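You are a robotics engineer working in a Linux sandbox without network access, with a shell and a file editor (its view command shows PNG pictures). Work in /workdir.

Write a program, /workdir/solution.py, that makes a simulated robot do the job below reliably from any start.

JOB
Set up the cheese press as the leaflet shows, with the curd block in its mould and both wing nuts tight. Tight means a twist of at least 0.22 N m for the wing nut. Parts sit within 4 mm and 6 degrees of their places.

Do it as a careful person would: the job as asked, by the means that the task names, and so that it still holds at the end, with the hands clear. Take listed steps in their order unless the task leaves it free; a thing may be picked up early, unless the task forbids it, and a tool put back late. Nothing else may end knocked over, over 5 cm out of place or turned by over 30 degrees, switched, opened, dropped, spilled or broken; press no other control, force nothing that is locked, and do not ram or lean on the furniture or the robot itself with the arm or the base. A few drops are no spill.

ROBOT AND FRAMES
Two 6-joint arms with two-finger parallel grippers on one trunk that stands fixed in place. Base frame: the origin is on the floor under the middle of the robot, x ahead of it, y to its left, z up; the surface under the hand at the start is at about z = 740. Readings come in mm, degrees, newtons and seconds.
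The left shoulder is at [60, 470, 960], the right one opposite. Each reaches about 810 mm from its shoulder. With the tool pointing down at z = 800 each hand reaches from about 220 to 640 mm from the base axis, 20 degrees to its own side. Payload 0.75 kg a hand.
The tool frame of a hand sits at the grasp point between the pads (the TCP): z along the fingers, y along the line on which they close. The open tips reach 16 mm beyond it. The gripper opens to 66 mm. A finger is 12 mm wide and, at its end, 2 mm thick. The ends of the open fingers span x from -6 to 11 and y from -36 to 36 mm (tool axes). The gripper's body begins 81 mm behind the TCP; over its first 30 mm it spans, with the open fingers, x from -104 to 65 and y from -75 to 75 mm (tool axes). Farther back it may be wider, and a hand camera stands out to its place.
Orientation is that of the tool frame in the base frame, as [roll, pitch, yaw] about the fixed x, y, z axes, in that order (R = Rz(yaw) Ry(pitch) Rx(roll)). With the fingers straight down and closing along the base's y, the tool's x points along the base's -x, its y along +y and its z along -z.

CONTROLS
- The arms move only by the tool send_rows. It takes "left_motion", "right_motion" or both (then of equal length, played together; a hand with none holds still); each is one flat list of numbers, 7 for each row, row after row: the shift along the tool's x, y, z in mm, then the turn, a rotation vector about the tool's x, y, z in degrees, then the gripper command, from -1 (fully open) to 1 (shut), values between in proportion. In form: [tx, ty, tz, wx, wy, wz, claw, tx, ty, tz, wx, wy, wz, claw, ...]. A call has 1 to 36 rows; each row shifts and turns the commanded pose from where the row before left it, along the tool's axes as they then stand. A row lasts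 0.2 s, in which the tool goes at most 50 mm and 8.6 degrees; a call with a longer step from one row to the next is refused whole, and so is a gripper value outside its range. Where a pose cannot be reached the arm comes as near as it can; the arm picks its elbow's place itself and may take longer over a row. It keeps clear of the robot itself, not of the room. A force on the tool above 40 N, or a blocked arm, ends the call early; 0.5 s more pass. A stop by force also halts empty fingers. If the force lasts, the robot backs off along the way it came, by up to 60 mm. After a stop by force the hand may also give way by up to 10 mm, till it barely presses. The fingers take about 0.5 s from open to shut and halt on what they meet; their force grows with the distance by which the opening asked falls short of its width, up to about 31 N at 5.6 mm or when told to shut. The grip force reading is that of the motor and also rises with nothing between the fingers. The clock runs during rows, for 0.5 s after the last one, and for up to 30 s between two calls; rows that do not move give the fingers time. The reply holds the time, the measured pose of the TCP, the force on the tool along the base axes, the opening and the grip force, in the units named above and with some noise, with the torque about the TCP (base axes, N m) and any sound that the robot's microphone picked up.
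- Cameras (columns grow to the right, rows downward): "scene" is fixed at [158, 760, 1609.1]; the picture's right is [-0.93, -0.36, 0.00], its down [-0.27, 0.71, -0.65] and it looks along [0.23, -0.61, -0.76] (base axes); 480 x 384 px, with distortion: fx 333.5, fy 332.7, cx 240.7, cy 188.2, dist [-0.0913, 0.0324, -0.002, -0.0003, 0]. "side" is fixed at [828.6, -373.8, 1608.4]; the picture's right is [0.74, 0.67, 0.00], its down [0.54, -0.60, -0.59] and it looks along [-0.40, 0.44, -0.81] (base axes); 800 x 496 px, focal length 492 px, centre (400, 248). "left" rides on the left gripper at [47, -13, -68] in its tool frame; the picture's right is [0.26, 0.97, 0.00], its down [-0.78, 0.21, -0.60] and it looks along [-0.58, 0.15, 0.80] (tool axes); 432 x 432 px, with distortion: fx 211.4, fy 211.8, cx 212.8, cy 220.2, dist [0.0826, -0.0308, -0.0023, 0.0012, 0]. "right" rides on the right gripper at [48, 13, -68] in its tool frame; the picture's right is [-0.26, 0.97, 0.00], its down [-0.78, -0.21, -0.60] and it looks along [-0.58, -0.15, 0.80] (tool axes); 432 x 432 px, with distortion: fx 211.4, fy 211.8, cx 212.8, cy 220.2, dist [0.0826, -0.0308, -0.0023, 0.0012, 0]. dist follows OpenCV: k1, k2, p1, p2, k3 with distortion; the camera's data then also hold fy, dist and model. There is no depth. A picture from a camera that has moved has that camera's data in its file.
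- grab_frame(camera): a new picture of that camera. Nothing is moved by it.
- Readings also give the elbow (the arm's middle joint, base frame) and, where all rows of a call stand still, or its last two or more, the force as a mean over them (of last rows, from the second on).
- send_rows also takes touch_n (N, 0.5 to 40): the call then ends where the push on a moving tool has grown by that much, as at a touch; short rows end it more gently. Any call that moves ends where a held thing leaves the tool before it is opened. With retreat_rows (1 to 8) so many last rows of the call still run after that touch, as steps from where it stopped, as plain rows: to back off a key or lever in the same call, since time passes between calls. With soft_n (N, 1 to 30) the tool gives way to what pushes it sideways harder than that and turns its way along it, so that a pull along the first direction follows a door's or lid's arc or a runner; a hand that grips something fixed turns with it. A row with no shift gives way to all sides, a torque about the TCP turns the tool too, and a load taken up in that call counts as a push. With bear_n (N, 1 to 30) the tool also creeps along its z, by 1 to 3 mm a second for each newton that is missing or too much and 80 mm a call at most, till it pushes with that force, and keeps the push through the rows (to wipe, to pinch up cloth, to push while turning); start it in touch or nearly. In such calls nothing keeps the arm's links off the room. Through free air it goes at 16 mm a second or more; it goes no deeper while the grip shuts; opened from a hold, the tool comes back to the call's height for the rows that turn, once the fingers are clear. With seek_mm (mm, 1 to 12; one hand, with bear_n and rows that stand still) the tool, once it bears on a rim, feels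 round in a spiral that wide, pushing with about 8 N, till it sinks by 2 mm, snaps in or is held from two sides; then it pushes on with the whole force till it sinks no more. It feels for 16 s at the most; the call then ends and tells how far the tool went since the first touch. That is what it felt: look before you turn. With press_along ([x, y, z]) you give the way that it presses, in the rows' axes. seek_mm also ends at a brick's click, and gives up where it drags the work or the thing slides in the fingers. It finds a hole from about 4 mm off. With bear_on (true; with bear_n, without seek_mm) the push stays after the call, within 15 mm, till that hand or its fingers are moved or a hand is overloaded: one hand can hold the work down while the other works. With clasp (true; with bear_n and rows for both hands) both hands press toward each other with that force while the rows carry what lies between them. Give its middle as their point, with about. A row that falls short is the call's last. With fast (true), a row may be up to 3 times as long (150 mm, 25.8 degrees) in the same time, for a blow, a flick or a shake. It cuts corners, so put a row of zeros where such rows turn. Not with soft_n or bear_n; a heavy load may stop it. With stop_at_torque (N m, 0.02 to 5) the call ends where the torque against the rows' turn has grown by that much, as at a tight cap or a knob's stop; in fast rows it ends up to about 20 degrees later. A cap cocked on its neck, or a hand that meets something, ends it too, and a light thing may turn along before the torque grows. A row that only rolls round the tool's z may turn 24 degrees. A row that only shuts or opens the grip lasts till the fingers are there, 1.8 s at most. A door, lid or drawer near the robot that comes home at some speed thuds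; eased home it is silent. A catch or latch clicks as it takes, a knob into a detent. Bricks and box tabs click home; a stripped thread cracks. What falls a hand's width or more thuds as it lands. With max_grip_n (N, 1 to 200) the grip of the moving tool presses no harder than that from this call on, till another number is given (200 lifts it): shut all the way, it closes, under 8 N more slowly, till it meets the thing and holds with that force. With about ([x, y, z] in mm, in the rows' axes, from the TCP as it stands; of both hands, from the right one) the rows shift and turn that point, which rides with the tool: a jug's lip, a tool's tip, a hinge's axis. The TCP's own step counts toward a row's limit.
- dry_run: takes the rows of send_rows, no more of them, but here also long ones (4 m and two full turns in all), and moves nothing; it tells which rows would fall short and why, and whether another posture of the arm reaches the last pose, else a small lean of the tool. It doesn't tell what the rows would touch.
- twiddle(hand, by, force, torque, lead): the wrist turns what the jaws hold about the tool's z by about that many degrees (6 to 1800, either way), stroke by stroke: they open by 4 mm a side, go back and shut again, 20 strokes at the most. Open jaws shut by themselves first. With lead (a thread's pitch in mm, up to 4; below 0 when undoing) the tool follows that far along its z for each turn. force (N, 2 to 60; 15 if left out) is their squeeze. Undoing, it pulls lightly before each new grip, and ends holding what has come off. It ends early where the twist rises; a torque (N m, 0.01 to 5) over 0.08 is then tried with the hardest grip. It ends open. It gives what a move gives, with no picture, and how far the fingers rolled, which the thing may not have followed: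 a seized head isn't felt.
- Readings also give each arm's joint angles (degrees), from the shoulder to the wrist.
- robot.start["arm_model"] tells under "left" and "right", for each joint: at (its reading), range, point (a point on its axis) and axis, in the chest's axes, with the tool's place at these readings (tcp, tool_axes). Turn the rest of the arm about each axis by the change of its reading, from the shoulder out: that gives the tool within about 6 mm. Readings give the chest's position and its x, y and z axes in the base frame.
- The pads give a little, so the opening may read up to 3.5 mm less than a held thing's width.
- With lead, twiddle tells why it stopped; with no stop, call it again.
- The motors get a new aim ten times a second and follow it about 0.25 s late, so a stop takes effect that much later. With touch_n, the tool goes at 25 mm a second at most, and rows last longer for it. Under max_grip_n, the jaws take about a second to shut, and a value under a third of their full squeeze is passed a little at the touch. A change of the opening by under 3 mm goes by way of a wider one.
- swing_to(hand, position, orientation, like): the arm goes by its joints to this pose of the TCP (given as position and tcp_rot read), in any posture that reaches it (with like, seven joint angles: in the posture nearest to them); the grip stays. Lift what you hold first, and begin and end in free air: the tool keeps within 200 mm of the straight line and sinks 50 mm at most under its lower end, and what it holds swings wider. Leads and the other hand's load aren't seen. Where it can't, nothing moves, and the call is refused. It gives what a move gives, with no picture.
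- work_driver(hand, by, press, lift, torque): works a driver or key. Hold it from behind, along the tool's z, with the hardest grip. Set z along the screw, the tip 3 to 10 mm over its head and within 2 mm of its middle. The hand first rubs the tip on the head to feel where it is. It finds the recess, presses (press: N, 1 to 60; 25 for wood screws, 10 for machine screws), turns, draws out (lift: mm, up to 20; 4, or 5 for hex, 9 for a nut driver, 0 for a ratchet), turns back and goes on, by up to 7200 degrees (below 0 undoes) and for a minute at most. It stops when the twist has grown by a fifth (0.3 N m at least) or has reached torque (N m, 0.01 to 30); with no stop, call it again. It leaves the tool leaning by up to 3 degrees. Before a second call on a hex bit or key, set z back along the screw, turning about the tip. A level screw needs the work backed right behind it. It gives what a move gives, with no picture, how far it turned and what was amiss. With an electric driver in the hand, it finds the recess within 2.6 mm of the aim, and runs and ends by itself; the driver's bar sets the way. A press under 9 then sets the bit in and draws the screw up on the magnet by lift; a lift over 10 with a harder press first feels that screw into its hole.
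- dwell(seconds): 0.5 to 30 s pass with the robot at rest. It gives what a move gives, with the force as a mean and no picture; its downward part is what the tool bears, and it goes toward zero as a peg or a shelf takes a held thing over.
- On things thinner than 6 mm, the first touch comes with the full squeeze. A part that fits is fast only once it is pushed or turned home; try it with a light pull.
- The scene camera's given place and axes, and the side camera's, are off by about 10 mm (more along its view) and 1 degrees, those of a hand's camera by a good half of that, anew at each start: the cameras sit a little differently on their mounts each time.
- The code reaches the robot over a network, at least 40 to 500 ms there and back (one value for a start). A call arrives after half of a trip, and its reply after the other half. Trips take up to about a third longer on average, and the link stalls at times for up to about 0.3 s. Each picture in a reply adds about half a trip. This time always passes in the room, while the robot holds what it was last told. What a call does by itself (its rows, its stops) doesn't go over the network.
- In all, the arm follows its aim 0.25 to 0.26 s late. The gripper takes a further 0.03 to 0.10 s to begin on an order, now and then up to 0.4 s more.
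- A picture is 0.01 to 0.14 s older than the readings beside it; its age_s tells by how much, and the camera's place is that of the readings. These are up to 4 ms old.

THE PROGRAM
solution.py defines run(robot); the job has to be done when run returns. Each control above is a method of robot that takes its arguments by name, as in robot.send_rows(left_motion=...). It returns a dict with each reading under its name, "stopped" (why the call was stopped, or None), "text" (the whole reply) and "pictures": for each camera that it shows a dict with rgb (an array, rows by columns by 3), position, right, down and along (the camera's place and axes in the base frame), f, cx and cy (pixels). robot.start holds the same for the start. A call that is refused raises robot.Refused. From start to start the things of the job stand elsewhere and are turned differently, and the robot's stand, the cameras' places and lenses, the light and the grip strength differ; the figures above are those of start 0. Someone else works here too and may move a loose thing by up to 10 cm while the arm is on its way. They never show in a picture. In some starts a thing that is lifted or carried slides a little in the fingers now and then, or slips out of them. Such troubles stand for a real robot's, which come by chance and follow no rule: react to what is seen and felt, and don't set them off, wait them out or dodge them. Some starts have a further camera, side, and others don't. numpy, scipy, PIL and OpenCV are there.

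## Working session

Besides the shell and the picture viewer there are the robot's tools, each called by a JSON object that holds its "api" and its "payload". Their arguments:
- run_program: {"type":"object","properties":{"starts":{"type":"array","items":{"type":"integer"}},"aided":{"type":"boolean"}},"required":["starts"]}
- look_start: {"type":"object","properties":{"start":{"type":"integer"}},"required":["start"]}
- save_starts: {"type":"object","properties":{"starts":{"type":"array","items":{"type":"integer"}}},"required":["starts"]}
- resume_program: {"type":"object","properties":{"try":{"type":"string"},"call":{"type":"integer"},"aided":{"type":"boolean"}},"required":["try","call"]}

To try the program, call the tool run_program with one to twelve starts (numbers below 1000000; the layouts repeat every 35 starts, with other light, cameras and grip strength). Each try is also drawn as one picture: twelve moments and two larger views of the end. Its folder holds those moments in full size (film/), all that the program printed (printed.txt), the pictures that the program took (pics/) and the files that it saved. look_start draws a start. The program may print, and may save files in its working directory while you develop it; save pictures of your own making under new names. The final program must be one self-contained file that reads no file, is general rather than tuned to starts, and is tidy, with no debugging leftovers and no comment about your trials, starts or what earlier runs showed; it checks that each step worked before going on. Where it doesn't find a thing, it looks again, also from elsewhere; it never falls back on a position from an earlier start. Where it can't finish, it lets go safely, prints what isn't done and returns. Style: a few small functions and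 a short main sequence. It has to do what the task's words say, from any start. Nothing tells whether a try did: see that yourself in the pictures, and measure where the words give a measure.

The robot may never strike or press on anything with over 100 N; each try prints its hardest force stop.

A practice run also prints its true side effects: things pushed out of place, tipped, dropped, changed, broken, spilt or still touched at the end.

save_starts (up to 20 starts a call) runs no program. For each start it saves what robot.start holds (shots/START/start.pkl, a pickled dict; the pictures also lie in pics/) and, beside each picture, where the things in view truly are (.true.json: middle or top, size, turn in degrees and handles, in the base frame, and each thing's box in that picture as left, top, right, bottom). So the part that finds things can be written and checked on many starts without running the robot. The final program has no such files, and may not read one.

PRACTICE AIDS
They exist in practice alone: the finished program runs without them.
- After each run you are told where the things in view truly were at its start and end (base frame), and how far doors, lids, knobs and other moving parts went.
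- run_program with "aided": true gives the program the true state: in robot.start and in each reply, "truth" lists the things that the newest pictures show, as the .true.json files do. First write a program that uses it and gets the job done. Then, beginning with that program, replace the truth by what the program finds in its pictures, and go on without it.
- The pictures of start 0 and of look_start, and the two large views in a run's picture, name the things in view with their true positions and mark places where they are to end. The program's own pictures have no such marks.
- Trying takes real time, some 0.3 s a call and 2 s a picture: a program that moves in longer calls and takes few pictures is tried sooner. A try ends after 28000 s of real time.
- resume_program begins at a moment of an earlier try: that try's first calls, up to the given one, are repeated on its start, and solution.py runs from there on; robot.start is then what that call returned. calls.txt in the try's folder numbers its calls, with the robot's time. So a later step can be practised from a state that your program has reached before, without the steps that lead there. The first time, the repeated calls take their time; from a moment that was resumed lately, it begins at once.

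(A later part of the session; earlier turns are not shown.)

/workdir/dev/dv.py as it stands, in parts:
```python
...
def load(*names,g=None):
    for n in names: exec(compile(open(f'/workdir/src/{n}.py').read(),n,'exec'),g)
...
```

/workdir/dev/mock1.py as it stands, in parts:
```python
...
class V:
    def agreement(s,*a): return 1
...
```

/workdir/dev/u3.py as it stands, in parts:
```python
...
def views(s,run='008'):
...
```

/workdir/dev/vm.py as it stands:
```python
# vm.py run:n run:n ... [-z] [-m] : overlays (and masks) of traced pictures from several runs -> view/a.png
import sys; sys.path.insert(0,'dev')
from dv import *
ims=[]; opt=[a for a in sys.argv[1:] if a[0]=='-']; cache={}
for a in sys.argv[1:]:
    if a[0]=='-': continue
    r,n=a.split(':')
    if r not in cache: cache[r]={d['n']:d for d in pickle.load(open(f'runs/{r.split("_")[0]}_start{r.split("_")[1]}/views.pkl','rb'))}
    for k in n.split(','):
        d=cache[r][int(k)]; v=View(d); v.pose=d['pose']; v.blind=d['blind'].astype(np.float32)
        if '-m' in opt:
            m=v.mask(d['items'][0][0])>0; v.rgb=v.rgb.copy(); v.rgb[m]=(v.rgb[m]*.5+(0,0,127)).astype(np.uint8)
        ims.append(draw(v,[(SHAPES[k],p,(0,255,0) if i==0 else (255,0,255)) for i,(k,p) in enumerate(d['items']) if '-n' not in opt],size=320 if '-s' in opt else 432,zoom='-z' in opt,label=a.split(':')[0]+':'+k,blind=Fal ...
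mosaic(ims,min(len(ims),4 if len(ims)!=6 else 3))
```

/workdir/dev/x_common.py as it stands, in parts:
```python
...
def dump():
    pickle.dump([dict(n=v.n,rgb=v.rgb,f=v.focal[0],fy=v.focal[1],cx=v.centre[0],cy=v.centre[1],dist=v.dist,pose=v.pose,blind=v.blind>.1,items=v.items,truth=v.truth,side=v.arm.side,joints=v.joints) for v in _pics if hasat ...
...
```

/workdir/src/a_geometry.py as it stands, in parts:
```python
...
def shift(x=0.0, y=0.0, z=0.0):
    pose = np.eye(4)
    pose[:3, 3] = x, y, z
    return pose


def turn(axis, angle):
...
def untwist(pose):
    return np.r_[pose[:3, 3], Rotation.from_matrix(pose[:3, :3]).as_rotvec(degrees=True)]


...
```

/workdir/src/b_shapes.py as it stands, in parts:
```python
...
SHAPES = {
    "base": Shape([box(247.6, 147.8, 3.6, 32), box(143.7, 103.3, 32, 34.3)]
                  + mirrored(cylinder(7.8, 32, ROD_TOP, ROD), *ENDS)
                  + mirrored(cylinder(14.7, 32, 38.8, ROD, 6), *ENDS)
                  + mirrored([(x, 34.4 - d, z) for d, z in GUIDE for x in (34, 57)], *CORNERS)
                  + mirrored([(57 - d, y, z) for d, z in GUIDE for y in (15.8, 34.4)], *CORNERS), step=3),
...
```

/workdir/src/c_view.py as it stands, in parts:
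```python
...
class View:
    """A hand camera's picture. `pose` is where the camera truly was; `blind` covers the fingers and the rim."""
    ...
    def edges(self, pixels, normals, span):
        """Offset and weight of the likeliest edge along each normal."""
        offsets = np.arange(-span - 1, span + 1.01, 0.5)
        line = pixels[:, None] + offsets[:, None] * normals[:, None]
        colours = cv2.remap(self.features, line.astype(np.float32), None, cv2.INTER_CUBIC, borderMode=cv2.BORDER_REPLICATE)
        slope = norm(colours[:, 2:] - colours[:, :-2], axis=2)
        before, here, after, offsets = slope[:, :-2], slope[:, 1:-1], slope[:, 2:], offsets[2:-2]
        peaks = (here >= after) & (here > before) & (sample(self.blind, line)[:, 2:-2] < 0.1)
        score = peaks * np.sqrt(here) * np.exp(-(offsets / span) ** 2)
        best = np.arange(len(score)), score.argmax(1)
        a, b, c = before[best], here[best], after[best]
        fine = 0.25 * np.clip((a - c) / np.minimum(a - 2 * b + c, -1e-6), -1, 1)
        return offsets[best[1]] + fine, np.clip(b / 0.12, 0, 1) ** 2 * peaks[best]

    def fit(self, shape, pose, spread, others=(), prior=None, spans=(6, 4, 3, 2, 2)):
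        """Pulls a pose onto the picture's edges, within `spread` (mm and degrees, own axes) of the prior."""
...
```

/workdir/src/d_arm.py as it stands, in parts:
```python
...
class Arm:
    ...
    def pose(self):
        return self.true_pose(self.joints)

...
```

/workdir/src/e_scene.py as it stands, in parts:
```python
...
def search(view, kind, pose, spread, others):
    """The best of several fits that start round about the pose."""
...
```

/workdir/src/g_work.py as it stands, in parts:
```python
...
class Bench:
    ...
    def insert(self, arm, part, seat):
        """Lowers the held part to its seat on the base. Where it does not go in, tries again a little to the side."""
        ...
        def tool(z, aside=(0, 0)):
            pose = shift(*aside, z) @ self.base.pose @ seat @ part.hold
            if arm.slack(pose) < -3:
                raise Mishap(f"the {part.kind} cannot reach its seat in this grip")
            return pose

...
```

{"api": "run_program", "payload": {"starts": [2,5,10,12,14,15], "aided": true}}

```text
start 2: the simulator could not run this start; take another

start 5: the program ran to its end; ended at 1570 s after 993 calls; force stops 0; side effects: none; picture: runs/025_start5/film.png
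truly, at the start (base frame, mm): press base middle [321.0, 78.0, 827.0], turned -11.0 degrees; drain grid middle [524.0, 239.0, 746.0], turned 78.0 degrees; cheese mould middle [393.0, 336.0, 765.0], turned -63.0 degrees; curd block middle [588.0, 407.0, 772.0], turned 105.0 degrees; press block middle [377.0, -127.0, 760.0], turned -92.0 degrees; cross bar middle [406.0, -370.0, 749.0], turned 8.0 degrees; spacer sleeve middle [510.0, 41.0, 750.0], turned 100.0 degrees; spacer sleeve middle [458.0, -227.0, 750.0], turned 140.0 degrees; wing nut middle [522.0, 87.0, 752.0], turned -177.0 degrees; wing nut middle [460.0, -119.0, 752.0], turned 152.0 degrees; curd board middle [552.0, 429.0, 746.0], turned -58.0 degrees
truly, at the end (base frame, mm): press base middle [340.0, -47.0, 827.0], turned -52.0 degrees; drain grid middle [339.0, -48.0, 781.0], turned -52.0 degrees; cheese mould middle [339.0, -47.0, 812.0], turned 129.0 degrees; curd block middle [341.0, -48.0, 807.0], turned -52.0 degrees; press block middle [339.0, -45.0, 847.0], turned -51.0 degrees; cross bar middle [340.0, -47.0, 876.0], turned 128.0 degrees; spacer sleeve middle [285.0, 22.0, 895.0], turned -45.0 degrees; spacer sleeve middle [394.0, -117.0, 895.0], turned 177.0 degrees; wing nut middle [285.0, 22.0, 917.0], turned -164.0 degrees; wing nut middle [395.0, -116.0, 917.0], turned -142.0 degrees; curd board middle [552.0, 429.0, 746.0], turned -58.0 degrees
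Trying again: the part has left the fingers.
Trying again: the base is not where it was.
Trying again: the base is not where it was.
Trying again: the part has left the fingers.
Trying again: the base is not where it was.
Trying again: the arm was held up.
Trying again: the arm was held up.
The press is set up.

start 10: the program ran to its end; ended at 1497 s after 858 calls; force stops 0; side effects: none; picture: runs/025_start10/film.png
truly, at the start (base frame, mm): press base middle [397.0, 43.0, 827.0], turned 70.0 degrees; drain grid middle [605.0, 319.0, 746.0], turned -166.0 degrees; cheese mould middle [423.0, 265.0, 765.0], turned 14.0 degrees; curd block middle [477.0, 406.0, 772.0], turned 62.0 degrees; press block middle [332.0, -240.0, 760.0], turned -119.0 degrees; cross bar middle [611.0, 55.0, 749.0], turned 56.0 degrees; spacer sleeve middle [510.0, -225.0, 750.0], turned 157.0 degrees; spacer sleeve middle [659.0, -129.0, 750.0], turned 92.0 degrees; wing nut middle [561.0, -308.0, 752.0], turned 179.0 degrees; wing nut middle [455.0, -211.0, 752.0], turned 40.0 degrees; curd board middle [426.0, 428.0, 746.0], turned -84.0 degrees
truly, at the end (base frame, mm): press base middle [348.0, -35.0, 827.0], turned 131.0 degrees; drain grid middle [347.0, -34.0, 781.0], turned 131.0 degrees; cheese mould middle [348.0, -33.0, 812.0], turned -49.0 degrees; curd block middle [348.0, -31.0, 807.0], turned -49.0 degrees; press block middle [348.0, -33.0, 847.0], turned -49.0 degrees; cross bar middle [348.0, -34.0, 876.0], turned -49.0 degrees; spacer sleeve middle [404.0, -102.0, 895.0], turned -164.0 degrees; spacer sleeve middle [290.0, 31.0, 895.0], turned 138.0 degrees; wing nut middle [290.0, 32.0, 917.0], turned -63.0 degrees; wing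 nut middle [405.0, -101.0, 917.0], turned -137.0 degrees; curd board middle [426.0, 428.0, 746.0], turned -84.0 degrees
Trying again: the block has shifted in the fingers.
Trying again: the bar is not where it was.
Trying again: the base is not where it was.
The press is set up.

start 12: the simulator could not run this start; take another

start 14: the program ran to its end; ended at 1553 s after 766 calls; force stops 0; side effects: none; picture: runs/025_start14/film.png
truly, at the start (base frame, mm): press base middle [488.0, 51.0, 827.0], turned -166.0 degrees; drain grid middle [562.0, 267.0, 746.0], turned -51.0 degrees; cheese mould middle [249.0, 113.0, 765.0], turned -81.0 degrees; curd block middle [382.0, 493.0, 760.0], turned 56.0 degrees; press block middle [430.0, -159.0, 760.0], turned -42.0 degrees; cross bar middle [594.0, -241.0, 749.0], turned -95.0 degrees; spacer sleeve middle [527.0, -354.0, 750.0], turned -101.0 degrees; spacer sleeve middle [331.0, -282.0, 750.0], turned 80.0 degrees; wing nut middle [312.0, -213.0, 752.0], turned 130.0 degrees; wing nut middle [468.0, -264.0, 752.0], turned -66.0 degrees
truly, at the end (base frame, mm): press base middle [335.0, -41.0, 827.0], turned 127.0 degrees; drain grid middle [335.0, -40.0, 781.0], turned -53.0 degrees; cheese mould middle [336.0, -42.0, 812.0], turned 127.0 degrees; curd block middle [337.0, -39.0, 807.0], turned -53.0 degrees; press block middle [337.0, -43.0, 847.0], turned -54.0 degrees; cross bar middle [335.0, -43.0, 876.0], turned 127.0 degrees; spacer sleeve middle [282.0, 28.0, 895.0], turned -35.0 degrees; spacer sleeve middle [388.0, -112.0, 895.0], turned 115.0 degrees; wing nut middle [282.0, 29.0, 917.0], turned 107.0 degrees; wing nut middle [388.0, -111.0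, 917.0], turned 47.0 degrees; curd board middle [367.0, 398.0, 746.0], turned -105.0 degrees
Trying again: the arm was held up.
The press is set up.

start 15: the program ran to its end; ended at 1842 s after 939 calls; force stops 0; side effects: none; picture: runs/025_start15/film.png
truly, at the start (base frame, mm): press base middle [489.0, 44.0, 827.0], turned -92.0 degrees; drain grid middle [521.0, 254.0, 746.0], turned 100.0 degrees; cheese mould middle [246.0, 191.0, 765.0], turned -34.0 degrees; curd block middle [552.0, 492.0, 766.0], turned 99.0 degrees; press block middle [231.0, -116.0, 760.0], turned -122.0 degrees; cross bar middle [578.0, -199.0, 749.0], turned 5.0 degrees; spacer sleeve middle [440.0, -399.0, 750.0], turned 180.0 degrees; spacer sleeve middle [330.0, -304.0, 750.0], turned 36.0 degrees; wing nut middle [293.0, -5.0, 752.0], turned 139.0 degrees; wing nut middle [499.0, -398.0, 752.0], turned 20.0 degrees
truly, at the end (base frame, mm): press base middle [337.0, -47.0, 827.0], turned -51.0 degrees; drain grid middle [337.0, -47.0, 781.0], turned -51.0 degrees; cheese mould middle [337.0, -46.0, 812.0], turned 129.0 degrees; curd block middle [337.0, -43.0, 807.0], turned 129.0 degrees; press block middle [337.0, -44.0, 847.0], turned -51.0 degrees; cross bar middle [337.0, -48.0, 876.0], turned -51.0 degrees; spacer sleeve middle [392.0, -115.0, 895.0], turned -151.0 degrees; spacer sleeve middle [281.0, 21.0, 895.0], turned 90.0 degrees; wing nut middle [281.0, 21.0, 917.0], turned 120.0 degrees; wing nut middle [392.0, -115.0, 917.0], turned -138.0 degrees; curd board middle [462.0, 434.0, 746.0], turned -94.0 degrees
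Trying again: the block has shifted in the fingers.
Trying again: the block has shifted in the fingers.
Trying again: the block has shifted in the fingers.
The press is set up.
```

```bash
cd /workdir; cat > dev/errs.py <<'E'
import sys,glob,re
for f in sorted(sum((glob.glob(f'runs/{r}*/trace.txt') for r in sys.argv[1:]),[])):
    print(f.split('/')[1]); row=None
    for l in open(f):
        if m:=re.search(r'pick (\w+)\(.*?\) (\w+)',l): name=m[1][:5]+' '+m[2]
        if ' insert' in l:
            if row: print(' ',*row)
            row=[name]
        if row and (m:=re.search(r'(held|see base|CHECK).* (true.*) err\[(.*)\]',l)):
            row.append(m[1][0]+'['+' '.join('%.0f'%float(x) for x in m[3].split()).replace('-0','0')+']'+(' '+m[2] if m[1]=='CHECK' else ''))
        if row and 'wrigg' in l: row.append('w')
        if row and '!!' in l: row.append('!!')
    print(' ',*row)
E
python3 dev/errs.py 025 | cut -c1-200
```

```text
025_start10
  grid L20 h[-1 0 -2] s[-1 0 -2] h[0 -1 -2] s[0 -1 -1] h[-1 0 -2] C[0 0 -2] true[-0.6 -0.8 35.0] y0 t0
  mould L0 h[1 -1 -1] s[0 -1 -1] h[1 0 -1] s[0 0 -1] h[1 -1 2] C[1 -1 0] true[-1.4 -0.1 47.0] y0 t0
  curd L0 h[0 0 0] s[0 0 0] h[0 0 -1] s[0 0 -1] h[0 -1 -2] C[4 3 4] true[-2.1 -0.9 47.0] y0 t0
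  block R0 h[1 0 0] s[0 0 0] h[1 -1 9] s[1 0 9] w w w w w h[0 -1 15] s[0 -1 15] w w w w w h[0 -1 4] !!
  block R0 h[-2 0 1] s[-2 0 1] h[0 0 10] s[0 0 10] w w w w w h[0 0 10] s[0 0 10] w w w w w h[0 0 0] s[0 0 0] h[-1 0 1] C[0 0 1] true[1.5 -1.3 87.0] y0 t0 !!
  bar L10 h[-7 0 -1] s[-7 0 -1] h[-6 -1 -1] s[-6 -1 -1] w w w w w h[-3 1 -1] C[-3 0 -2] true[0.0 -0.0 127.0] y0 t0
  sleev R0 h[0 -2 -1] s[0 -1 -1] h[0 -2 -2] s[0 -2 -2] h[0 -1 -2] C[1 1 -2] true[-88.2 0.7 145.0] y66 t0
  sleev R30 h[0 -3 0] s[0 -3 0] h[0 -2 0] s[1 -3 0] h[1 -3 1] C[1 -2 0] true[86.7 0.6 145.0] y6 t0
  nut R0 h[0 0 2] s[0 1 2] h[1 0 1] s[1 0 1]
  nut R0 h[1 0 1] s[1 0 1] h[0 1 1] s[0 0 1]
025_start12
  grid L20 h[0 -1 -1] s[0 -1 -1] h[1 0 -1] s[1 0 -1] h[0 -1 -2] C[0 0 -2] true[-0.2 1.4 35.0] y0 t0
  mould L0 h[0 0 0] s[0 0 0] h[0 0 -1] s[0 0 -1] h[-1 0 -1] C[0 0 -1] true[-0.2 1.4 47.0] y0 t0
  curd L0 h[0 0 -2] s[0 0 -2] h[0 0 -1] s[0 0 -1] h[0 -1 -2] C[-1 2 0] true[-3.2 -2.6 47.0] y0 t0
  block R30 h[2 0 9] s[2 0 9] h[1 0 18] !!
  block R0 h[0 -1 0] s[0 -1 0] h[2 -1 1] s[2 -1 1] w w w w w h[3 0 4] s[4 0 4] w w w w w h[4 -1 4] s[4 -1 4] w w w w w h[5 -1 6] s[5 -1 7] w w w w w h[6 0 8] s[6 0 8] w w w w w h[6 -1 4] !!
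  block R0 h[0 -1 0] s[0 -1 0] h[1 0 0] s[1 -1 0] h[0 0 0] C[3 -1 0] true[-2.6 3.2 87.0] y0 t0
  bar R40 h[1 -1 1] s[1 -1 1] h[0 -1 1] s[0 -1 1] !!
  bar R0 h[2 -1 0] s[2 -1 0] h[1 -2 1] s[1 -2 1] w w w h[0 0 -1] C[-1 1 -1] true[-0.8 0.6 127.0] y0 t0
  sleev R0 h[1 2 -1] s[1 2 -1] h[1 2 -1] s[1 2 -1] h[2 2 -2] C[1 0 -2] true[86.6 -1.4 145.0] y-22 t0
  sleev R0 h[0 -2 0] s[0 -2 0]
025_start14
  grid L20 h[0 -1 -2] s[0 0 -2] h[1 -1 -1] s[1 -1 -1] h[1 -1 -2] C[0 -1 -2] true[-0.8 0.6 35.0] y0 t0
  mould L0 h[-1 0 0] s[-1 0 0] h[0 -1 0] s[0 -1 -1] h[0 0 0] C[0 0 0] true[2.2 -0.4 52.0] y-1 t6
  mould L0 h[-1 0 0] s[-1 0 0] h[0 -1 -1] s[0 -1 -1] h[0 0 0] C[0 0 0] true[0.8 -0.6 47.0] y0 t0 !!
  curd L0 h[0 -1 -1] s[0 -1 -1] h[0 0 -1] s[0 0 -1] h[0 -1 -2] C[-4 -3 4] true[3.4 1.1 47.0] y-1 t0
  block R0 h[3 0 4] s[4 0 4] h[2 0 10] s[2 0 10] w w w w w h[3 0 6] s[3 0 6] w w h[2 0 0] C[0 0 1] true[2.0 1.0 87.0] y-2 t0
  bar R10 h[0 0 0] s[0 -1 0] h[0 -1 -1] s[0 -1 -1] w h[0 -1 0] C[0 0 -1] true[0.8 -0.6 127.0] y0 t0
  sleev R0 h[0 0 -2] s[0 -1 -2] h[1 0 -2] s[1 0 -2] h[0 1 -2] C[0 -1 -1] true[88.4 -0.5 145.0] y-12 t0
  sleev R0 h[0 -2 -2] s[0 -2 -1] h[0 -1 -1] s[0 -1 -1] h[-1 -1 0] C[0 -2 -1] true[-87.0 0.7 145.0] y18 t0
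  nut R0 h[0 0 2] s[0 0 2] h[-1 0 1] s[-1 0 1]
  nut R0 h[0 0 2] s[0 -1 1] h[0 0 1] s[0 0 1]
025_start15
  grid L20 h[0 2 1] s[0 2 1] h[-1 0 -2] s[-1 0 -2] h[-1 0 -2] C[0 0 -2] true[0.0 -0.0 35.0] y0 t0
  mould L0 h[-1 0 0] s[-1 0 -1] h[-2 0 -1] s[-2 0 0] h[-1 0 -1] C[1 0 0] true[0.6 0.8 47.0] y0 t0
  curd L0 h[-1 0 -2] s[0 0 -2] h[-1 -1 -2] s[-1 -1 -2] h[-2 0 -1] C[0 -1 0] true[0.6 0.8 47.0] y0 t0
  block R0 h[-1 0 0] s[-1 0 0] h[0 0 6] s[0 0 6] w w w w w h[0 -1 4] !!
  block R0 h[0 0 1] s[0 0 1] h[0 0 8] s[0 0 8] w w w w w h[-1 -1 12] s[0 0 12] w w w w w h[-1 -1 14] !!
  block R0 h[0 0 0] s[0 0 0] h[1 0 6] s[0 0 6] w w w w w h[0 0 4] !!
  block R0 h[0 1 1] s[0 1 1] h[1 0 6] s[1 0 6] w w w w w h[-1 1 2] s[-1 0 2] w h[0 0 0] C[-3 0 0] true[3.1 -2.5 87.0] y0 t0
  bar R0 h[-1 0 -1] s[-1 0 -1] h[-2 0 -1] s[-2 1 -1] h[0 0 -1] C[1 1 -1] true[-0.6 -0.8 127.0] y0 t0
  sleev R0 h[-2 -1 -1] s[-2 -1 -1] h[-1 -1 -1] s[-1 -1 -1] h[0 -1 -1] C[-1 0 -1] true[-86.7 -0.6 145.0] y87 t0
  sleev R0 h[0 -1 -1] s[0 -1 0] h[0 -2 -1] s[0 -2 -1] h[0 -1 0] C[0 1 -1] true[88.1 0.7 145.0] y-22 t0
  nut R0 h[1 1 2] s[1 1 1] h[0 1 0] s[0 0 0]
  nut R0 h[1 0 2] s[1 0 2] h[1 0 2] s[1 0 2]
025_start2
  grid L20 h[-1 0 -1] s[-1 0 -1] h[0 0 -1] s[0 0 -1] h[-1 0 -1] C[0 0 -2] true[-0.5 -0.8 35.0] y0 t0
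  mould L0 h[1 -1 0] s[1 -1 0] h[0 0 0] s[0 0 0] h[-1 -1 0] C[0 -1 0] true[-0.8 0.5 47.0] y0 t0
  curd L0 h[-1 -1 -1] s[-1 0 -1] h[-1 0 -1] s[-1 0 -1] h[-2 -1 0] C[0 1 -2] true[0.0 -3.6 47.0] y0 t0
  block R0 h[0 0 1] s[0 0 1] h[0 0 3] !!
  block R0 h[-1 0 1] s[-1 0 1] h[-1 -1 2] !!
  block R0 h[0 0 0] s[0 0 0] h[0 0 0] s[0 0 1] h[0 0 0] C[0 0 2] true[-1.1 -1.7 87.0] y0 t0
  bar R0 h[0 0 0] s[0 0 0] h[0 0 0] s[0 0 0] h[2 0 0] C[0 0 0] true[-0.8 0.5 127.0] y0 t0
  sleev R0 h[-1 -2 0] s[-1 -2 0] h[-1 -2 -1] s[-1 -2 -1] h[-1 -2 0] C[0 -1 -1] true[-87.7 0.9 145.0] y-20 t0
  sleev R10 h[0 -4 -1] s[0 -4 -1] h[1 -3 -1] s[0 -3 -1] h[0 -3 -1] C[0 -1 0] true[87.4 0.5 145.0] y26 t0
  nut R0
025_start5
  grid L20 h[-1 0 -1] s[-1 0 0] h[-1 -1 -1] s[-1 -1 -1] h[-1 -1 -1] C[0 0 -2] true[-0.1 1.4 35.0] y0 t0
  mould L0 h[0 0 1] s[0 0 1] h[0 -1 0] s[0 -1 0] h[-1 -1 0] C[-1 -2 1] true[-0.1 1.4 47.0] y0 t0
  curd L0 h[-1 0 -2] s[-1 0 -2] h[-2 -1 -2] s[-1 -1 -1] h[-2 -1 -1] C[2 -2 1] true[-0.9 2.1 47.0] y0 t0
  block R0 !!
  block R0 h[0 0 0] s[-1 0 0] h[0 0 0] s[0 0 0] w h[1 -1 1] C[-3 0 1] true[2.9 -1.2 87.0] y0 t0
  bar R0 h[0 0 0] s[0 0 0] h[0 -1 0] s[0 -1 0] !!
  bar R0 h[0 -1 0] s[0 -1 0] h[0 -1 0] s[0 -1 0] !!
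  bar R0 !!
  bar R0 h[-1 0 0] s[-1 0 0] h[0 0 0] s[0 0 0] !!
  bar R0 h[-1 0 -1] s[-1 0 -1] h[-1 0 0] s[-1 0 0] w w h[0 0 0] C[0 0 0] true[0.8 -0.6 127.0] y0 t0
  sleev R0 h[-1 -2 0] s[-1 -2 0] h[-1 -2 -1] s[-1 -1 -1] h[0 -2 0] C[0 0 -1] true[-88.1 0.8 145.0] y50 t0
  sleev L0 h[-2 0 0] s[-1 0 -1] h[-2 0 -2] s[-2 0 -3] h[-2 0 -2] C[-1 0 -1] true[88.7 -0.0 145.0] y13 t0
  nut R0 h[-1 -2 0] s[-1 -3 0] h[-1 -4 0] s[-2 -3 0]
  nut L0 h[-1 2 1] s[-1 2 1] h[-1 3 1] s[-1 3 1] !! !!
```

```bash
cd /workdir; awk '/install block/{f=1} /install bar/{f=0} f' runs/025_start15/trace.txt | grep -v "wrigg" | cut -c1-150 | head -24; awk '/install bar/{f=1} /install sleeve/{f=0} f' runs/025_start10/trace.txt | grep -v "wrigg" | cut -c1-150 | head -40
```

```text
 252  persist install block
 255   see base [-1.1 1.4 1.9 0.5 0.2 0.1] q0.58 sh0.50 
 255   pick block(390,-484,740|-4 t1) R0 c0.5 ->(336,-50,827|128 t0)
 257    see block [0.2 0.2 -0.5 0.2 -0.5 0.4] q0.61 sh1.00 
 262    sunk [0.7 -0.5 0.9] F [0.4 1.1 0.9]
 264   insert
 266    held [0.0 -0.3 0.1 -0.7 1.8 0.1] w 21.2 q0.42 true[-3.3 -2.5 137.0] y0 t3 err[-1.0 0.5 -0.1]
 266    see base [0.1 0.2 -0.3 0.0 -0.0 -0.0] q0.55 sh0.27 true[-3.3 -2.5 137.0] y0 t3 err[-0.9 0.4 0.2]
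 268    held [0.1 -0.4 6.6 0.3 -0.0 0.2] w 21.2 q0.36 true[-6.9 -2.1 114.0] y-1 t2 err[-0.3 -0.5 6.3]
 268    see base [0.2 -0.1 -0.1 0.1 -0.0 0.1] q0.52 sh0.22 true[-6.9 -2.1 114.0] y-1 t2 err[-0.4 -0.3 6.4]
 272    sunk [1.6 0.3 0.3] F [-0.5 -0.7 3.8]
 279    trimmed [-0.7 0.6 -2.3]
 282    sunk [2.7 2.9 6.7] F [-0.2 -0.5 16.9]
 285    sunk [2.0 2.1 6.5] F [-1.6 -2.4 15.3]
 288    sunk [2.4 2.5 6.2] F [-0.6 -1.3 16.7]
 291    sunk [2.3 2.4 6.1] F [0.1 0.2 16.4]
 294    sunk [2.2 1.4 6.4] F [-0.5 -0.4 16.0]
 297    sunk [2.1 1.2 6.3] F [-1.3 -2.1 15.9]
 300    held [-4.4 -0.2 -1.1 0.5 13.8 -0.1] w 20.8 q0.40 true[-0.9 2.0 104.0] y0 t1 err[-0.0 -0.9 4.1]
 300    !! Mishap the block has shifted in the fingers 
 301   put_down
 309    sunk [3.8 1.0 5.8] F [-7.6 -2.9 18.0]
 313    see block [-0.0 1.2 0.5 -1.3 0.0 -0.2] q0.60 sh0.91 
 313   relocate base(336,-51,742|129 t1)
 377  persist install bar
 377   draw_near bar(610,48,740|55 t0)
 380    see bar [-0.0 -1.8 0.0 0.0 -0.0 -1.4] q0.00 sh0.03 
 380    MISS [([611.0, 55.0, 749.0], 56.0, 0)]
 380    !! Mishap the bar is not where it was 
 380   relocate bar(610,48,740|55 t0)
 382    see bar [-0.0 -0.8 -2.3 -0.7 -0.2 0.3] q0.89 sh0.96 
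 382    at bar(610,48,737|55 t1) [([611.0, 55.0, 749.0], 56.0, 0)]
 382   draw_near bar(610,48,737|55 t1)
 384    see bar [0.0 -1.9 0.0 0.0 -0.0 -1.6] q0.01 sh0.04 
 384    MISS [([611.0, 55.0, 749.0], 56.0, 0)]
 392    sunk [0.5 -4.8 6.7] F [-5.2 4.7 4.9]
 395   relocate bar(576,74,737|55 t1)
 397    see bar [1.2 33.1 0.8 -1.7 -0.2 -0.5] q0.90 sh1.00 
 397    at bar(550,94,738|55 t2) [([550.0, 101.0, 749.0], 55.0, 0)]
 397   draw_near bar(550,94,738|55 t2)
 399    see bar [1.4 -0.8 0.0 0.0 -0.0 -0.2] q0.91 sh0.15 
 407    sunk [-0.2 -2.9 -0.9] F [-4.8 3.9 1.2]
 410   relocate bar(517,120,738|55 t2)
 412    see bar [-0.9 17.9 1.4 -1.6 -0.1 -2.3] q0.78 sh0.97 
 412    at bar(502,130,739|52 t4) [([502.0, 137.0, 749.0], 53.0, 0)]
 414   see base [1.0 2.7 -0.4 -0.3 -0.6 0.2] q0.53 sh0.41 
 414   pick bar(502,130,739|52 t4) L10 c0.3 ->(346,-38,867|-51 t1)
 416    see bar [-0.5 -0.2 1.6 0.5 0.2 -0.3] q0.99 sh0.71 
 424    sunk [-0.9 -0.5 0.8] F [-4.6 3.3 2.0]
 426   insert
 428    held [1.6 0.3 0.3 0.2 0.0 0.1] w 35.6 q1.00 true[3.1 -2.6 211.0] y0 t3 err[-6.7 0.3 -0.6]
 428    see base [-0.0 0.4 0.0 -0.0 -0.0 0.2] q0.33 sh0.09 true[3.1 -2.6 211.0] y0 t3 err[-6.6 -0.2 -0.7]
 430    held [0.3 0.1 -0.2 0.4 -0.1 -0.0] w 35.6 q1.00 true[4.3 -1.0 189.0] y0 t3 err[-6.1 -0.8 -0.8]
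 430    see base [-0.0 -0.2 -0.1 0.0 -0.0 0.1] q0.33 sh0.09 true[4.3 -1.0 189.0] y0 t3 err[-6.1 -0.6 -0.7]
 432    sunk [0.9 0.9 -0.6] F [4.8 -9.1 -0.7]
 436    trimmed [-0.4 -0.3 1.0]
 439    sunk [0.0 -2.1 47.1] F [0.1 0.2 12.2]
 442    sunk [-2.5 -2.6 47.1] F [-0.2 1.5 11.9]
 445    sunk [-3.3 -3.6 46.9] F [-0.4 0.3 13.0]
 451    sunk [-0.1 -2.5 21.2] F [2.3 -2.7 0.6]
 454    sunk [-0.2 -2.2 17.9] F [0.6 0.8 9.4]
 458    sunk [-0.6 -1.8 5.0] F [1.0 -2.3 1.1]
 459    held [1.2 0.1 0.1 -0.3 2.1 -0.7] w 35.1 q0.95 true[0.0 -0.0 132.0] y0 t1 err[-3.4 1.2 -0.7]
 463   see base [1.8 1.3 0.1 -0.0 -0.5 -1.2] q0.48 sh0.29 
```

```bash
cd /workdir; python3 dev/vm.py 025_15:266,268,300 025_10:414,428,459,463,380
```

```text
(no output)
```

View /workdir/view/a.png

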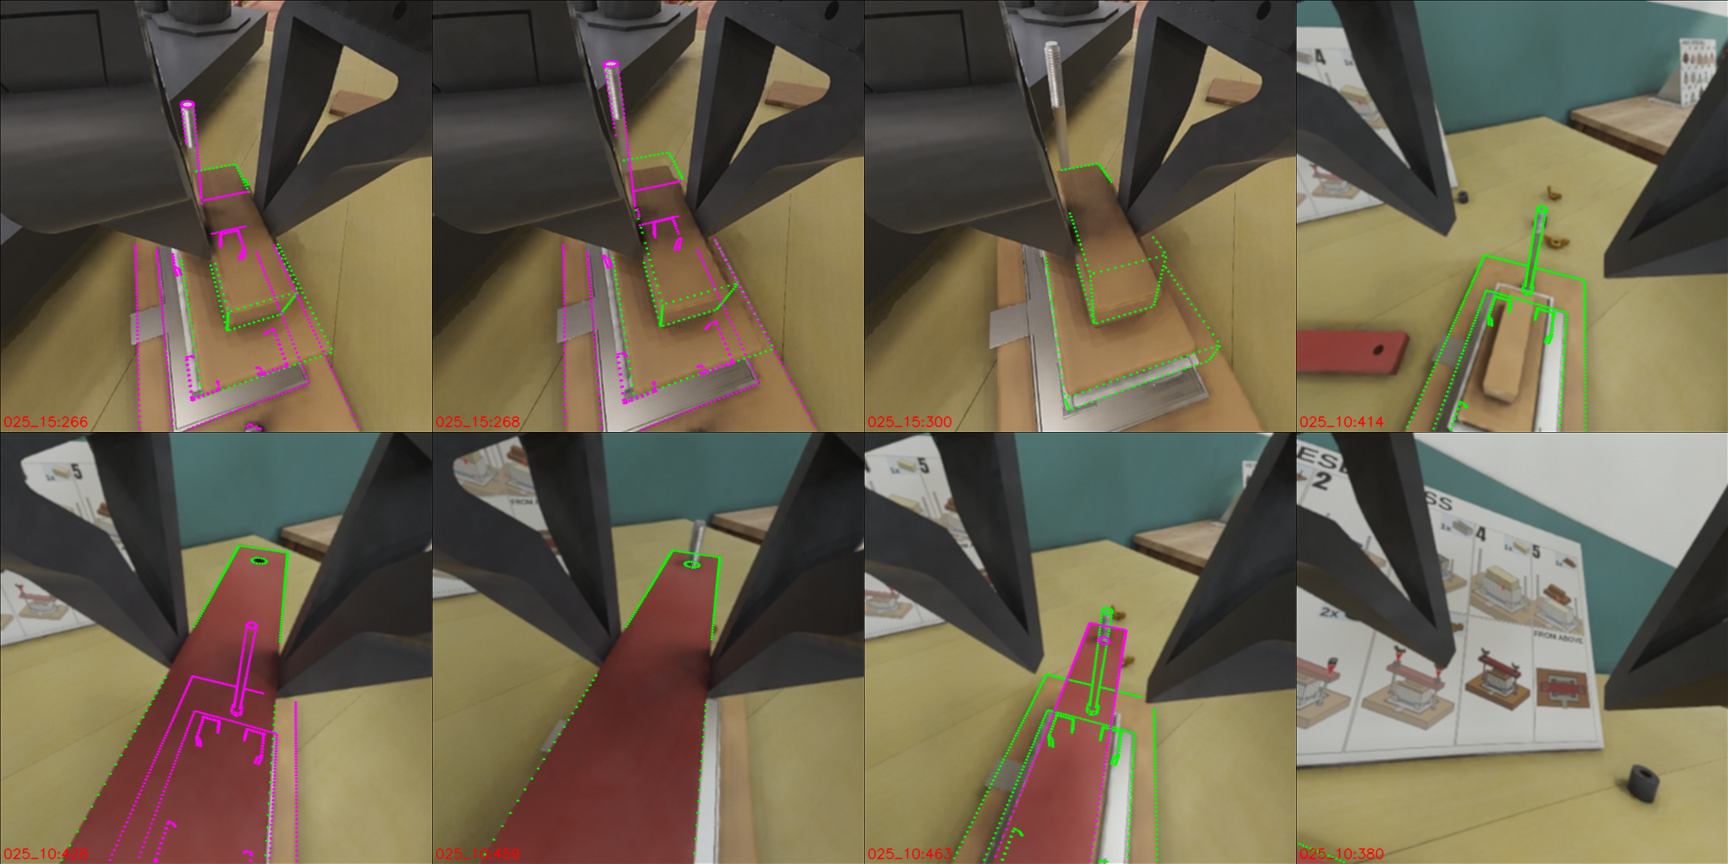

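```bash
cd /workdir; cat > dev/h1.py <<'E'
# offline: all candidate fits of in-hand views, from the true hold and from displaced beliefs
import sys,re; sys.path.insert(0,'dev')
from dv import *
load('d_arm','e_scene',g=globals())
HELD=(3,.4,3,.7,5,.7); out=[]
for d in sorted(glob.glob('runs/025_start*'))[int(sys.argv[2])::2]:
    D={v['n']:v for v in pickle.load(open(d+'/views.pkl','rb'))} if glob.glob(d+'/views.pkl') else {}
    if not D: continue
    A=pickle.load(open(sorted(glob.glob(d+'/state_*.pkl'))[-1],'rb'))[0]; M={a['side']:a['mount'] for a in A}; ref=None
    for l in open(d+'/trace.txt'):
        if ' insert' in l: ref='first'
        if 'sunk' in l and float(l.split()[-1][:-1])>9: ref=None
        m=re.match(r' *(\d+) +held.*err\[(.*)\]',l)
        if not m or ref is None: continue
        dd=D[int(m[1])]; kind,pose=dd['items'][0]
        if kind not in sys.argv[1].split(','): continue
        v=View(dd); v.pose=dd['pose']; v.blind=dd['blind'].astype(np.float32); tool=v.pose@inv(M[dd['side']])
        if isinstance(ref,str):
            if norm([float(x) for x in m[2].split()])>3: ref=None; continue
            ref=inv(tool)@pose
        true=tool@ref; pads=tool@shift(3,0,8); S=SHAPES[kind]; C=[]
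        for slide,swing in product(range(-15,16,3),(0,7,-7,15,-15)):
            f=v.fit(S,shift(z=-slide)@pads@turn('y',swing)@inv(pads)@true,HELD)
            C.append((slide,swing,f.quality,f.share,v.agreement(kind,f.pose),*untwist(inv(true)@f.pose)))
        out.append((d[5:],int(m[1]),kind,np.array(C)))
pickle.dump(out,open(f'/tmp/h1_{sys.argv[2]}.pkl','wb'))
E
(python3 dev/h1.py block,curd,mould,sleeve,grid 0 & python3 dev/h1.py block,curd,mould,sleeve,grid 1; wait)
cat > dev/h2.py <<'E'
import pickle,numpy as np
np.set_printoptions(suppress=True,linewidth=200,precision=2)
O=sum((pickle.load(open(f'/tmp/h1_{i}.pkl','rb')) for i in(0,1)),[])
for k in 'grid mould curd block sleeve'.split():
    print(k); L=[]
    for r,n,kind,C in O:
        if kind!=k: continue
        e=np.linalg.norm(C[:,5:10],axis=1); s=C[:,2]+C[:,4]/2; good=e<3
        i=np.argmax(np.where(good,s,-9)); j=np.argmax(np.where(e>5,s,-9))
        L.append('%s:%d q%.2f a%.2f|%+.2f z%.0f p%.0f'%(r[9:],n,C[i,2],C[i,4],s[i]-s[j],C[j,7],C[j,9]) if k in('block','curd') else '%+.2f'%(s[i]-s[j]))
    print('  '.join(L))
E
python3 dev/h2.py
```

```text
grid
+0.45  +0.26  +0.37  +0.51  +0.27  +0.34  +0.52  +0.38  +0.39  +0.44  +0.51  +0.46
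mould
+0.30  +0.29  +0.16  +0.24  +0.37  +0.44  +0.46  +0.31  +0.30  +0.31  +0.19  +0.29  +0.33
curd
10:193 q0.49 a0.84|+0.25 z-4 p-10  10:195 q0.50 a0.76|+0.23 z-4 p-10  10:210 q0.49 a0.54|+0.08 z-4 p-7  14:266 q0.52 a0.67|+0.21 z-6 p-9  14:268 q0.58 a0.48|+0.05 z5 p5  14:278 q0.58 a0.62|+0.21 z-2 p-4  15:231 q0.60 a0.80|+0.39 z-3 p-6  15:233 q0.58 a0.77|+0.34 z-6 p-14  15:249 q0.56 a0.70|+0.32 z9 p1  5:307 q0.62 a0.75|+0.15 z3 p6  5:309 q0.63 a0.76|+0.27 z-5 p-13  5:326 q0.61 a0.58|+0.14 z-5 p-9
block
10:227 q0.45 a0.93|+0.13 z6 p-0  10:229 q0.46 a0.73|-0.04 z9 p-0  10:307 q0.44 a0.86|+0.07 z4 p-4  10:309 q0.43 a0.73|-0.01 z9 p-1  15:266 q0.45 a0.93|+0.19 z6 p-1  15:268 q0.40 a0.67|-0.07 z7 p-0  15:327 q0.43 a0.93|+0.17 z8 p-2  15:329 q0.41 a0.68|-0.10 z8 p0  15:418 q0.44 a0.93|+0.18 z14 p1  15:420 q0.41 a0.66|-0.10 z6 p-1  15:475 q0.44 a0.93|+0.20 z7 p-2  15:477 q0.42 a0.67|-0.10 z6 p4  5:364 q0.33 a0.47|+0.14 z19 p-7  5:366 q0.42 a0.67|+0.18 z5 p-1
sleeve
+0.04  +0.07  -0.01  +0.02  +0.02  +0.01  +0.06  +0.06  +0.06  +0.31  +0.31  +0.36  +0.05  +0.03  +0.07  +0.03  +0.02  +0.03  +0.03  +0.03  -0.05
```

```bash
cd /workdir; cat > dev/h2.py <<'E'
import pickle,numpy as np
np.set_printoptions(suppress=True,linewidth=200,precision=2)
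O=sum((pickle.load(open(f'/tmp/h1_{i}.pkl','rb')) for i in(0,1)),[])
for k in 'grid mould curd block sleeve'.split():
  for w in (0,.15,.5):
    L=[]
    for r,n,kind,C in O:
        if kind!=k: continue
        e=np.linalg.norm(C[:,5:10],axis=1); s=C[:,2]+C[:,4]*w; good=e<3
        i=np.argmax(np.where(good,s,-9)); j=np.argmax(np.where(e>5,s,-9))
        L.append('%+.2f'%(s[i]-s[j])+('(%.0f,%.0f,%.0f)'%(C[j,5],C[j,7],C[j,9]) if s[i]-s[j]<.04 and w==0 else ''))
    print(k,w,' '.join(L))
E
python3 dev/h2.py; grep -n "held" runs/025_start14/trace.txt | sed -n 18,30p | cut -c1-130
```

```text
grid 0 +0.40 +0.30 +0.41 +0.41 +0.31 +0.35 +0.35 +0.32 +0.31 +0.42 +0.50 +0.48
grid 0.15 +0.44 +0.29 +0.40 +0.49 +0.30 +0.38 +0.43 +0.34 +0.36 +0.42 +0.51 +0.47
grid 0.5 +0.45 +0.26 +0.37 +0.51 +0.27 +0.34 +0.52 +0.38 +0.39 +0.44 +0.51 +0.46
mould 0 +0.19 +0.13 +0.15 +0.14 +0.23 +0.31 +0.32 +0.28 +0.21 +0.21 +0.14 +0.20 +0.19
mould 0.15 +0.22 +0.20 +0.15 +0.17 +0.27 +0.35 +0.36 +0.30 +0.25 +0.25 +0.16 +0.24 +0.23
mould 0.5 +0.30 +0.29 +0.16 +0.24 +0.37 +0.44 +0.46 +0.31 +0.30 +0.31 +0.19 +0.29 +0.33
curd 0 +0.18 +0.16 +0.08 +0.15 +0.14 +0.10 +0.26 +0.25 +0.24 +0.14 +0.21 +0.15
curd 0.15 +0.20 +0.18 +0.08 +0.17 +0.12 +0.13 +0.31 +0.28 +0.27 +0.14 +0.23 +0.15
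curd 0.5 +0.25 +0.23 +0.08 +0.21 +0.05 +0.21 +0.39 +0.34 +0.32 +0.15 +0.27 +0.14
block 0 +0.09 +0.04(0,9,-0) +0.09 +0.04 +0.12 +0.04(-0,-8,1) +0.09 +0.01(-0,8,0) +0.09 +0.02(0,6,-1) +0.10 +0.01(-1,6,4) +0.11 +0.13
block 0.15 +0.11 +0.01 +0.08 +0.04 +0.17 +0.01 +0.14 -0.02 +0.12 -0.02 +0.14 -0.02 +0.13 +0.14
block 0.5 +0.13 -0.04 +0.07 -0.01 +0.19 -0.07 +0.17 -0.10 +0.18 -0.10 +0.20 -0.10 +0.14 +0.18
sleeve 0 +0.04 +0.07 -0.01(-0,-1,5) +0.02(-0,3,-7) +0.02(-0,2,-5) +0.01(0,-2,6) +0.06 +0.06 +0.04 +0.16 +0.16 +0.22 +0.05 +0.04(-0,2,-5) +0.07 -0.01(3,-5,-19) -0.04(5,-13,-18) -0.04(4,-9,-19) -0.02(7,-14,-22) -0.01(7,-14,-22) -0.09(6,-13,-21)
sleeve 0.15 +0.04 +0.07 -0.01 +0.02 +0.02 +0.01 +0.06 +0.06 +0.05 +0.21 +0.21 +0.26 +0.05 +0.04 +0.07 +0.03 +0.02 +0.02 +0.03 +0.03 -0.07
sleeve 0.5 +0.04 +0.07 -0.01 +0.02 +0.02 +0.01 +0.06 +0.06 +0.06 +0.31 +0.31 +0.36 +0.05 +0.03 +0.07 +0.03 +0.02 +0.03 +0.03 +0.03 -0.05
147: 371    held [-1.0 -0.3 -6.0 0.1 0.3 -0.1] w 35.1 q1.00 true[3.4 1.1 204.0] y0 t1 err[0.0 -0.5 -0.2]
149: 373    held [0.2 -0.1 -0.1 -0.2 0.0 -0.0] w 35.1 q1.00 true[2.8 0.3 187.0] y0 t1 err[-0.5 -0.8 -0.8]
156: 393    held [-0.1 -0.0 -0.0 0.0 -0.0 0.0] w 35.1 q0.95 true[0.8 -0.6 127.0] y0 t0 err[-0.3 -0.8 -0.5]
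165: 414    held [0.8 -0.4 0.2 0.0 0.5 -0.0] w 20.6 q0.59 true[83.7 3.2 214.0] y-11 t1 err[-0.4 -0.5 -2.0]
167: 416    held [0.1 -0.2 -0.2 -0.1 0.1 -0.0] w 20.6 q0.59 true[83.9 1.7 193.0] y-11 t1 err[0.7 -0.1 -2.2]
172: 427    held [0.1 -0.1 -0.4 0.1 2.0 -0.0] w 20.6 q0.67 true[88.4 -0.5 145.0] y-12 t1 err[-0.5 0.6 -1.9]
181: 449    held [0.6 -0.3 0.6 0.0 -0.2 -0.0] w 20.5 q0.58 true[-93.1 4.2 208.0] y17 t2 err[-0.3 -2.2 -1.5]
183: 451    held [-0.1 -0.1 0.2 -0.2 -0.2 -0.0] w 20.5 q0.61 true[-88.0 2.7 183.0] y17 t2 err[-0.5 -1.1 -1.0]
188: 463    held [-0.1 -0.1 0.3 0.1 -0.4 -0.0] w 20.2 q0.54 true[-87.0 0.7 143.0] y17 t1 err[-0.8 -1.0 -0.5]
197: 487    held [-0.4 -0.1 3.6 0.2 2.5 -0.5] w 16.9 q0.73 true[86.8 0.7 213.0] y60 t1 err[-0.0 -0.4 1.5]
199: 489    held [0.5 -0.0 -0.4 0.2 -0.7 0.1] w 16.9 q0.72 true[91.7 2.0 191.0] y60 t2 err[-0.9 -0.5 0.6]
237: 569    held [-0.6 -0.1 3.4 -0.0 2.8 -0.5] w 16.9 q0.84 true[-93.2 -0.8 214.0] y60 t0 err[0.2 -0.5 1.6]
239: 571    held [0.4 -0.1 -0.3 -0.0 -0.4 0.1] w 16.9 q0.82 true[-88.4 0.5 183.0] y60 t3 err[0.2 -0.4 1.2]
```

```bash
cd /workdir; cp src/c_view.py /tmp/c_view.bak; for th in 0.06 0.035; do sed "s/b \/ 0.12/b \/ $th/" /tmp/c_view.bak > src/c_view.py; (python3 dev/h1.py block,curd,mould 0 & python3 dev/h1.py block,curd,mould 1; wait); echo th $th; python3 dev/h2.py | grep "^block\|^curd 0.15\|^mould 0.15"; done; cp /tmp/c_view.bak src/c_view.py
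```

```text
th 0.06
mould 0.15 +0.28 +0.27 +0.22 +0.24 +0.29 +0.38 +0.40 +0.36 +0.28 +0.28 +0.26 +0.24 +0.26
curd 0.15 +0.20 +0.15 +0.06 +0.27 +0.10 +0.11 +0.30 +0.25 +0.21 +0.14 +0.23 +0.13
block 0 +0.11 -0.03(0,9,-0) +0.00(2,4,-4) +0.01(1,8,-0) +0.17 -0.06(0,7,-1) +0.19 -0.03(0,9,-2) +0.12 -0.10(0,6,-1) +0.14 -0.04(0,9,-1) +0.19 +0.16
block 0.15 +0.11 -0.06 -0.00 -0.01 +0.18 -0.09 +0.20 -0.06 +0.13 -0.13 +0.15 -0.07 +0.21 +0.17
block 0.5 +0.14 -0.11 -0.02 -0.06 +0.20 -0.17 +0.23 -0.13 +0.15 -0.22 +0.17 -0.14 +0.27 +0.18
th 0.035
mould 0.15 +0.24 +0.25 +0.31 +0.25 +0.32 +0.39 +0.39 +0.32 +0.26 +0.26 +0.26 +0.28 +0.24
curd 0.15 +0.22 +0.14 +0.08 +0.22 +0.09 +0.10 +0.25 +0.22 +0.18 +0.16 +0.17 +0.14
block 0 +0.08 -0.01(0,9,-0) +0.00(2,4,-4) -0.01(1,8,-1) +0.12 -0.06(0,7,-1) +0.12 -0.01(0,9,-2) +0.06 -0.13(0,6,-1) +0.09 -0.01(0,9,-2) +0.14 +0.18
block 0.15 +0.09 -0.04 -0.01 -0.03 +0.14 -0.10 +0.13 -0.04 +0.08 -0.16 +0.10 -0.04 +0.17 +0.20
block 0.5 +0.11 -0.09 -0.03 -0.08 +0.16 -0.17 +0.16 -0.11 +0.13 -0.24 +0.12 -0.11 +0.23 +0.24
```

```bash
cd /workdir; grep -B7 -A5 "held up" runs/025_start5/trace.txt | cut -c1-150; echo ======; grep -B24 -A3 "held up" runs/025_start14/trace.txt | cut -c1-150;  echo ======; grep -h -B4 "base is not" runs/025_start*/trace.txt | grep "see base" | cut -c1-70
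```

```text
 929      tight j6 53.1 [395.9 -116.6 922.6] F[-1.0 -1.7 -6.1] M0.33 lag -2.0 w27.6
 930      tight j6 55.8 [395.8 -116.6 922.9] F[2.3 2.8 -2.8] M0.35 lag -1.8 w27.6
 931      tight j6 58.9 [395.8 -116.6 922.9] F[1.7 1.8 -2.9] M0.38 lag -1.9 w27.6
 931    roll 2272 j6 58.9 [395.8 -116.6 922.9] F[1.7 1.8 -2.9] M0.38 lag -1.9 w27.6
 934  persist tighten 1
 934   tighten
 935    straddle
 936     !! Mishap the arm was held up 
 936   tighten
 937    straddle
 941     NUT nut [1.4 -0.7 0.0 0.0 0.0 -0.4] q0.71 sh0.97 
 944     sunk [0.6 2.8 0.7] F [0.0 -1.8 1.0]
 954      tight j6 -49.4 [290.0 21.1 926.5] F[-2.2 4.8 -0.2] M-0.03 lag -0.0 w25.6
--
 958      tight j6 -32.1 [289.4 20.7 927.1] F[-1.6 4.0 3.6] M0.09 lag 0.5 w26.4
 959      tight j6 -29.4 [289.0 21.4 927.1] F[-3.9 7.8 0.6] M0.10 lag 0.8 w26.4
 960      tight j6 -28.5 [289.0 21.5 927.0] F[-6.0 9.2 0.7] M0.44 lag 2.9 w26.5
 960    roll 2236 j6 -28.5 [289.0 21.5 927.0] F[-6.0 9.2 0.7] M0.44 lag 2.9 w26.5
 963  persist tighten -1
 963   tighten
 964    straddle
 967     !! Mishap the arm was held up 
 967   tighten
 968    straddle
 971     NUT nut [-0.1 -0.2 1.2 -0.0 -0.0 -4.0] q0.83 sh1.00 
 975     sunk [1.0 -1.8 -0.5] F [0.7 0.3 0.5]
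 982      tight j6 38.8 [400.1 -115.9 920.6] F[3.4 4.0 0.0] M-0.03 lag -1.8 w26.0
======
 205   see base [-0.0 0.2 -0.1 -0.0 -0.2 0.0] q0.55 sh0.38 
 205   CHECK mould [4.7 -0.8 4.6 0.1 -5.5 -0.5] q0.65 sh0.97 true[2.2 -0.4 52.0] y-1 t6 err[0.1 -0.4 -0.5]
 205   MISS [([336.0, -43.0, 817.0], 127.0, 6)]
 205   relocate mould(341,-45,791|-52 t3)
 208    see mould [-0.6 2.8 0.3 -0.7 -0.6 1.0] q0.71 sh0.60 
 208    at mould(342,-43,792|-52 t3) [([336.0, -43.0, 817.0], 127.0, 6)]
 211   see base [0.0 -0.3 -0.3 -0.0 0.3 -0.2] q0.54 sh0.34 
 211   pick mould(342,-43,792|-52 t3) L0 c0.1 ->(340,-43,788|-52 t1)
 213    see mould [2.8 -2.8 0.3 0.1 -2.5 -1.5] q0.59 sh0.96 
 218    sunk [0.8 -0.1 0.1] F [1.0 -1.6 2.2]
 220   insert
 222    held [-0.7 0.4 0.3 0.4 0.4 0.2] w 56.9 q0.62 true[3.4 1.1 100.0] y0 t1 err[-0.9 0.0 -0.0]
 222    see base [0.1 0.3 0.2 0.0 -0.0 -0.0] q0.49 sh0.26 true[3.4 1.1 100.0] y0 t1 err[-0.9 -0.2 -0.3]
 224    held [-0.0 0.0 -0.0 0.0 0.0 0.0] w 56.9 q0.62 true[2.6 1.7 72.0] y-1 t0 err[-0.5 -0.8 -0.7]
 224    see base [-0.0 0.0 0.1 0.0 -0.1 0.0] q0.55 sh0.15 true[2.6 1.7 72.0] y-1 t0 err[-0.3 -0.8 -0.8]
 226    sunk [0.8 0.4 0.5] F [1.8 -5.5 0.0]
 231    trimmed [0.0 -0.3 -0.8]
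 235    sunk [-0.8 -1.2 0.9] F [-1.8 1.9 1.9]
 236    held [-0.1 -0.0 -0.0 0.0 0.1 0.0] w 56.9 q0.59 true[1.6 -1.2 47.0] y0 t0 err[-0.3 -0.1 -0.3]
 240   see base [-2.4 0.4 -0.7 -0.0 0.0 -0.1] q0.56 sh0.37 
 240   CHECK mould [0.7 -1.0 -0.5 -0.0 -0.0 -0.0] q0.59 sh0.70 true[0.8 -0.6 47.0] y0 t0 err[-0.0 -0.4 -0.5]
 240  persist install curd
 242   see base [2.4 -0.6 0.8 -0.0 -0.0 0.1] q0.63 sh0.55 
 242   pick curd(382,493,744|54 t2) L0 c1.9 ->(339,-41,787|-53 t0)
 243    !! Mishap the arm was held up 
 245   see base [-0.1 0.2 -0.2 0.0 0.1 0.0] q0.66 sh0.54 
 245   pick curd(382,493,744|54 t2) L0 c2.1 ->(340,-43,788|-53 t0)
 247    see curd [2.4 -3.4 -4.3 0.0 -0.1 1.7] q0.68 sh0.98 
======
 518    see base [-0.1 0.0 -0.0 -0.0 0.0 -0.0] q0.79 sh0.07 true[0.2 -
 400    see base [-0.0 0.2 0.1 -0.0 0.0 -0.1] q0.13 sh0.04 true[-0.6 -
 443    see base [-0.0 -0.2 -0.1 0.0 -0.0 0.0] q0.38 sh0.04 true[0.6 0
 496    see base [-0.0 0.1 0.0 -0.0 0.0 -0.0] q-0.18 sh0.04 true[1.8 3
```

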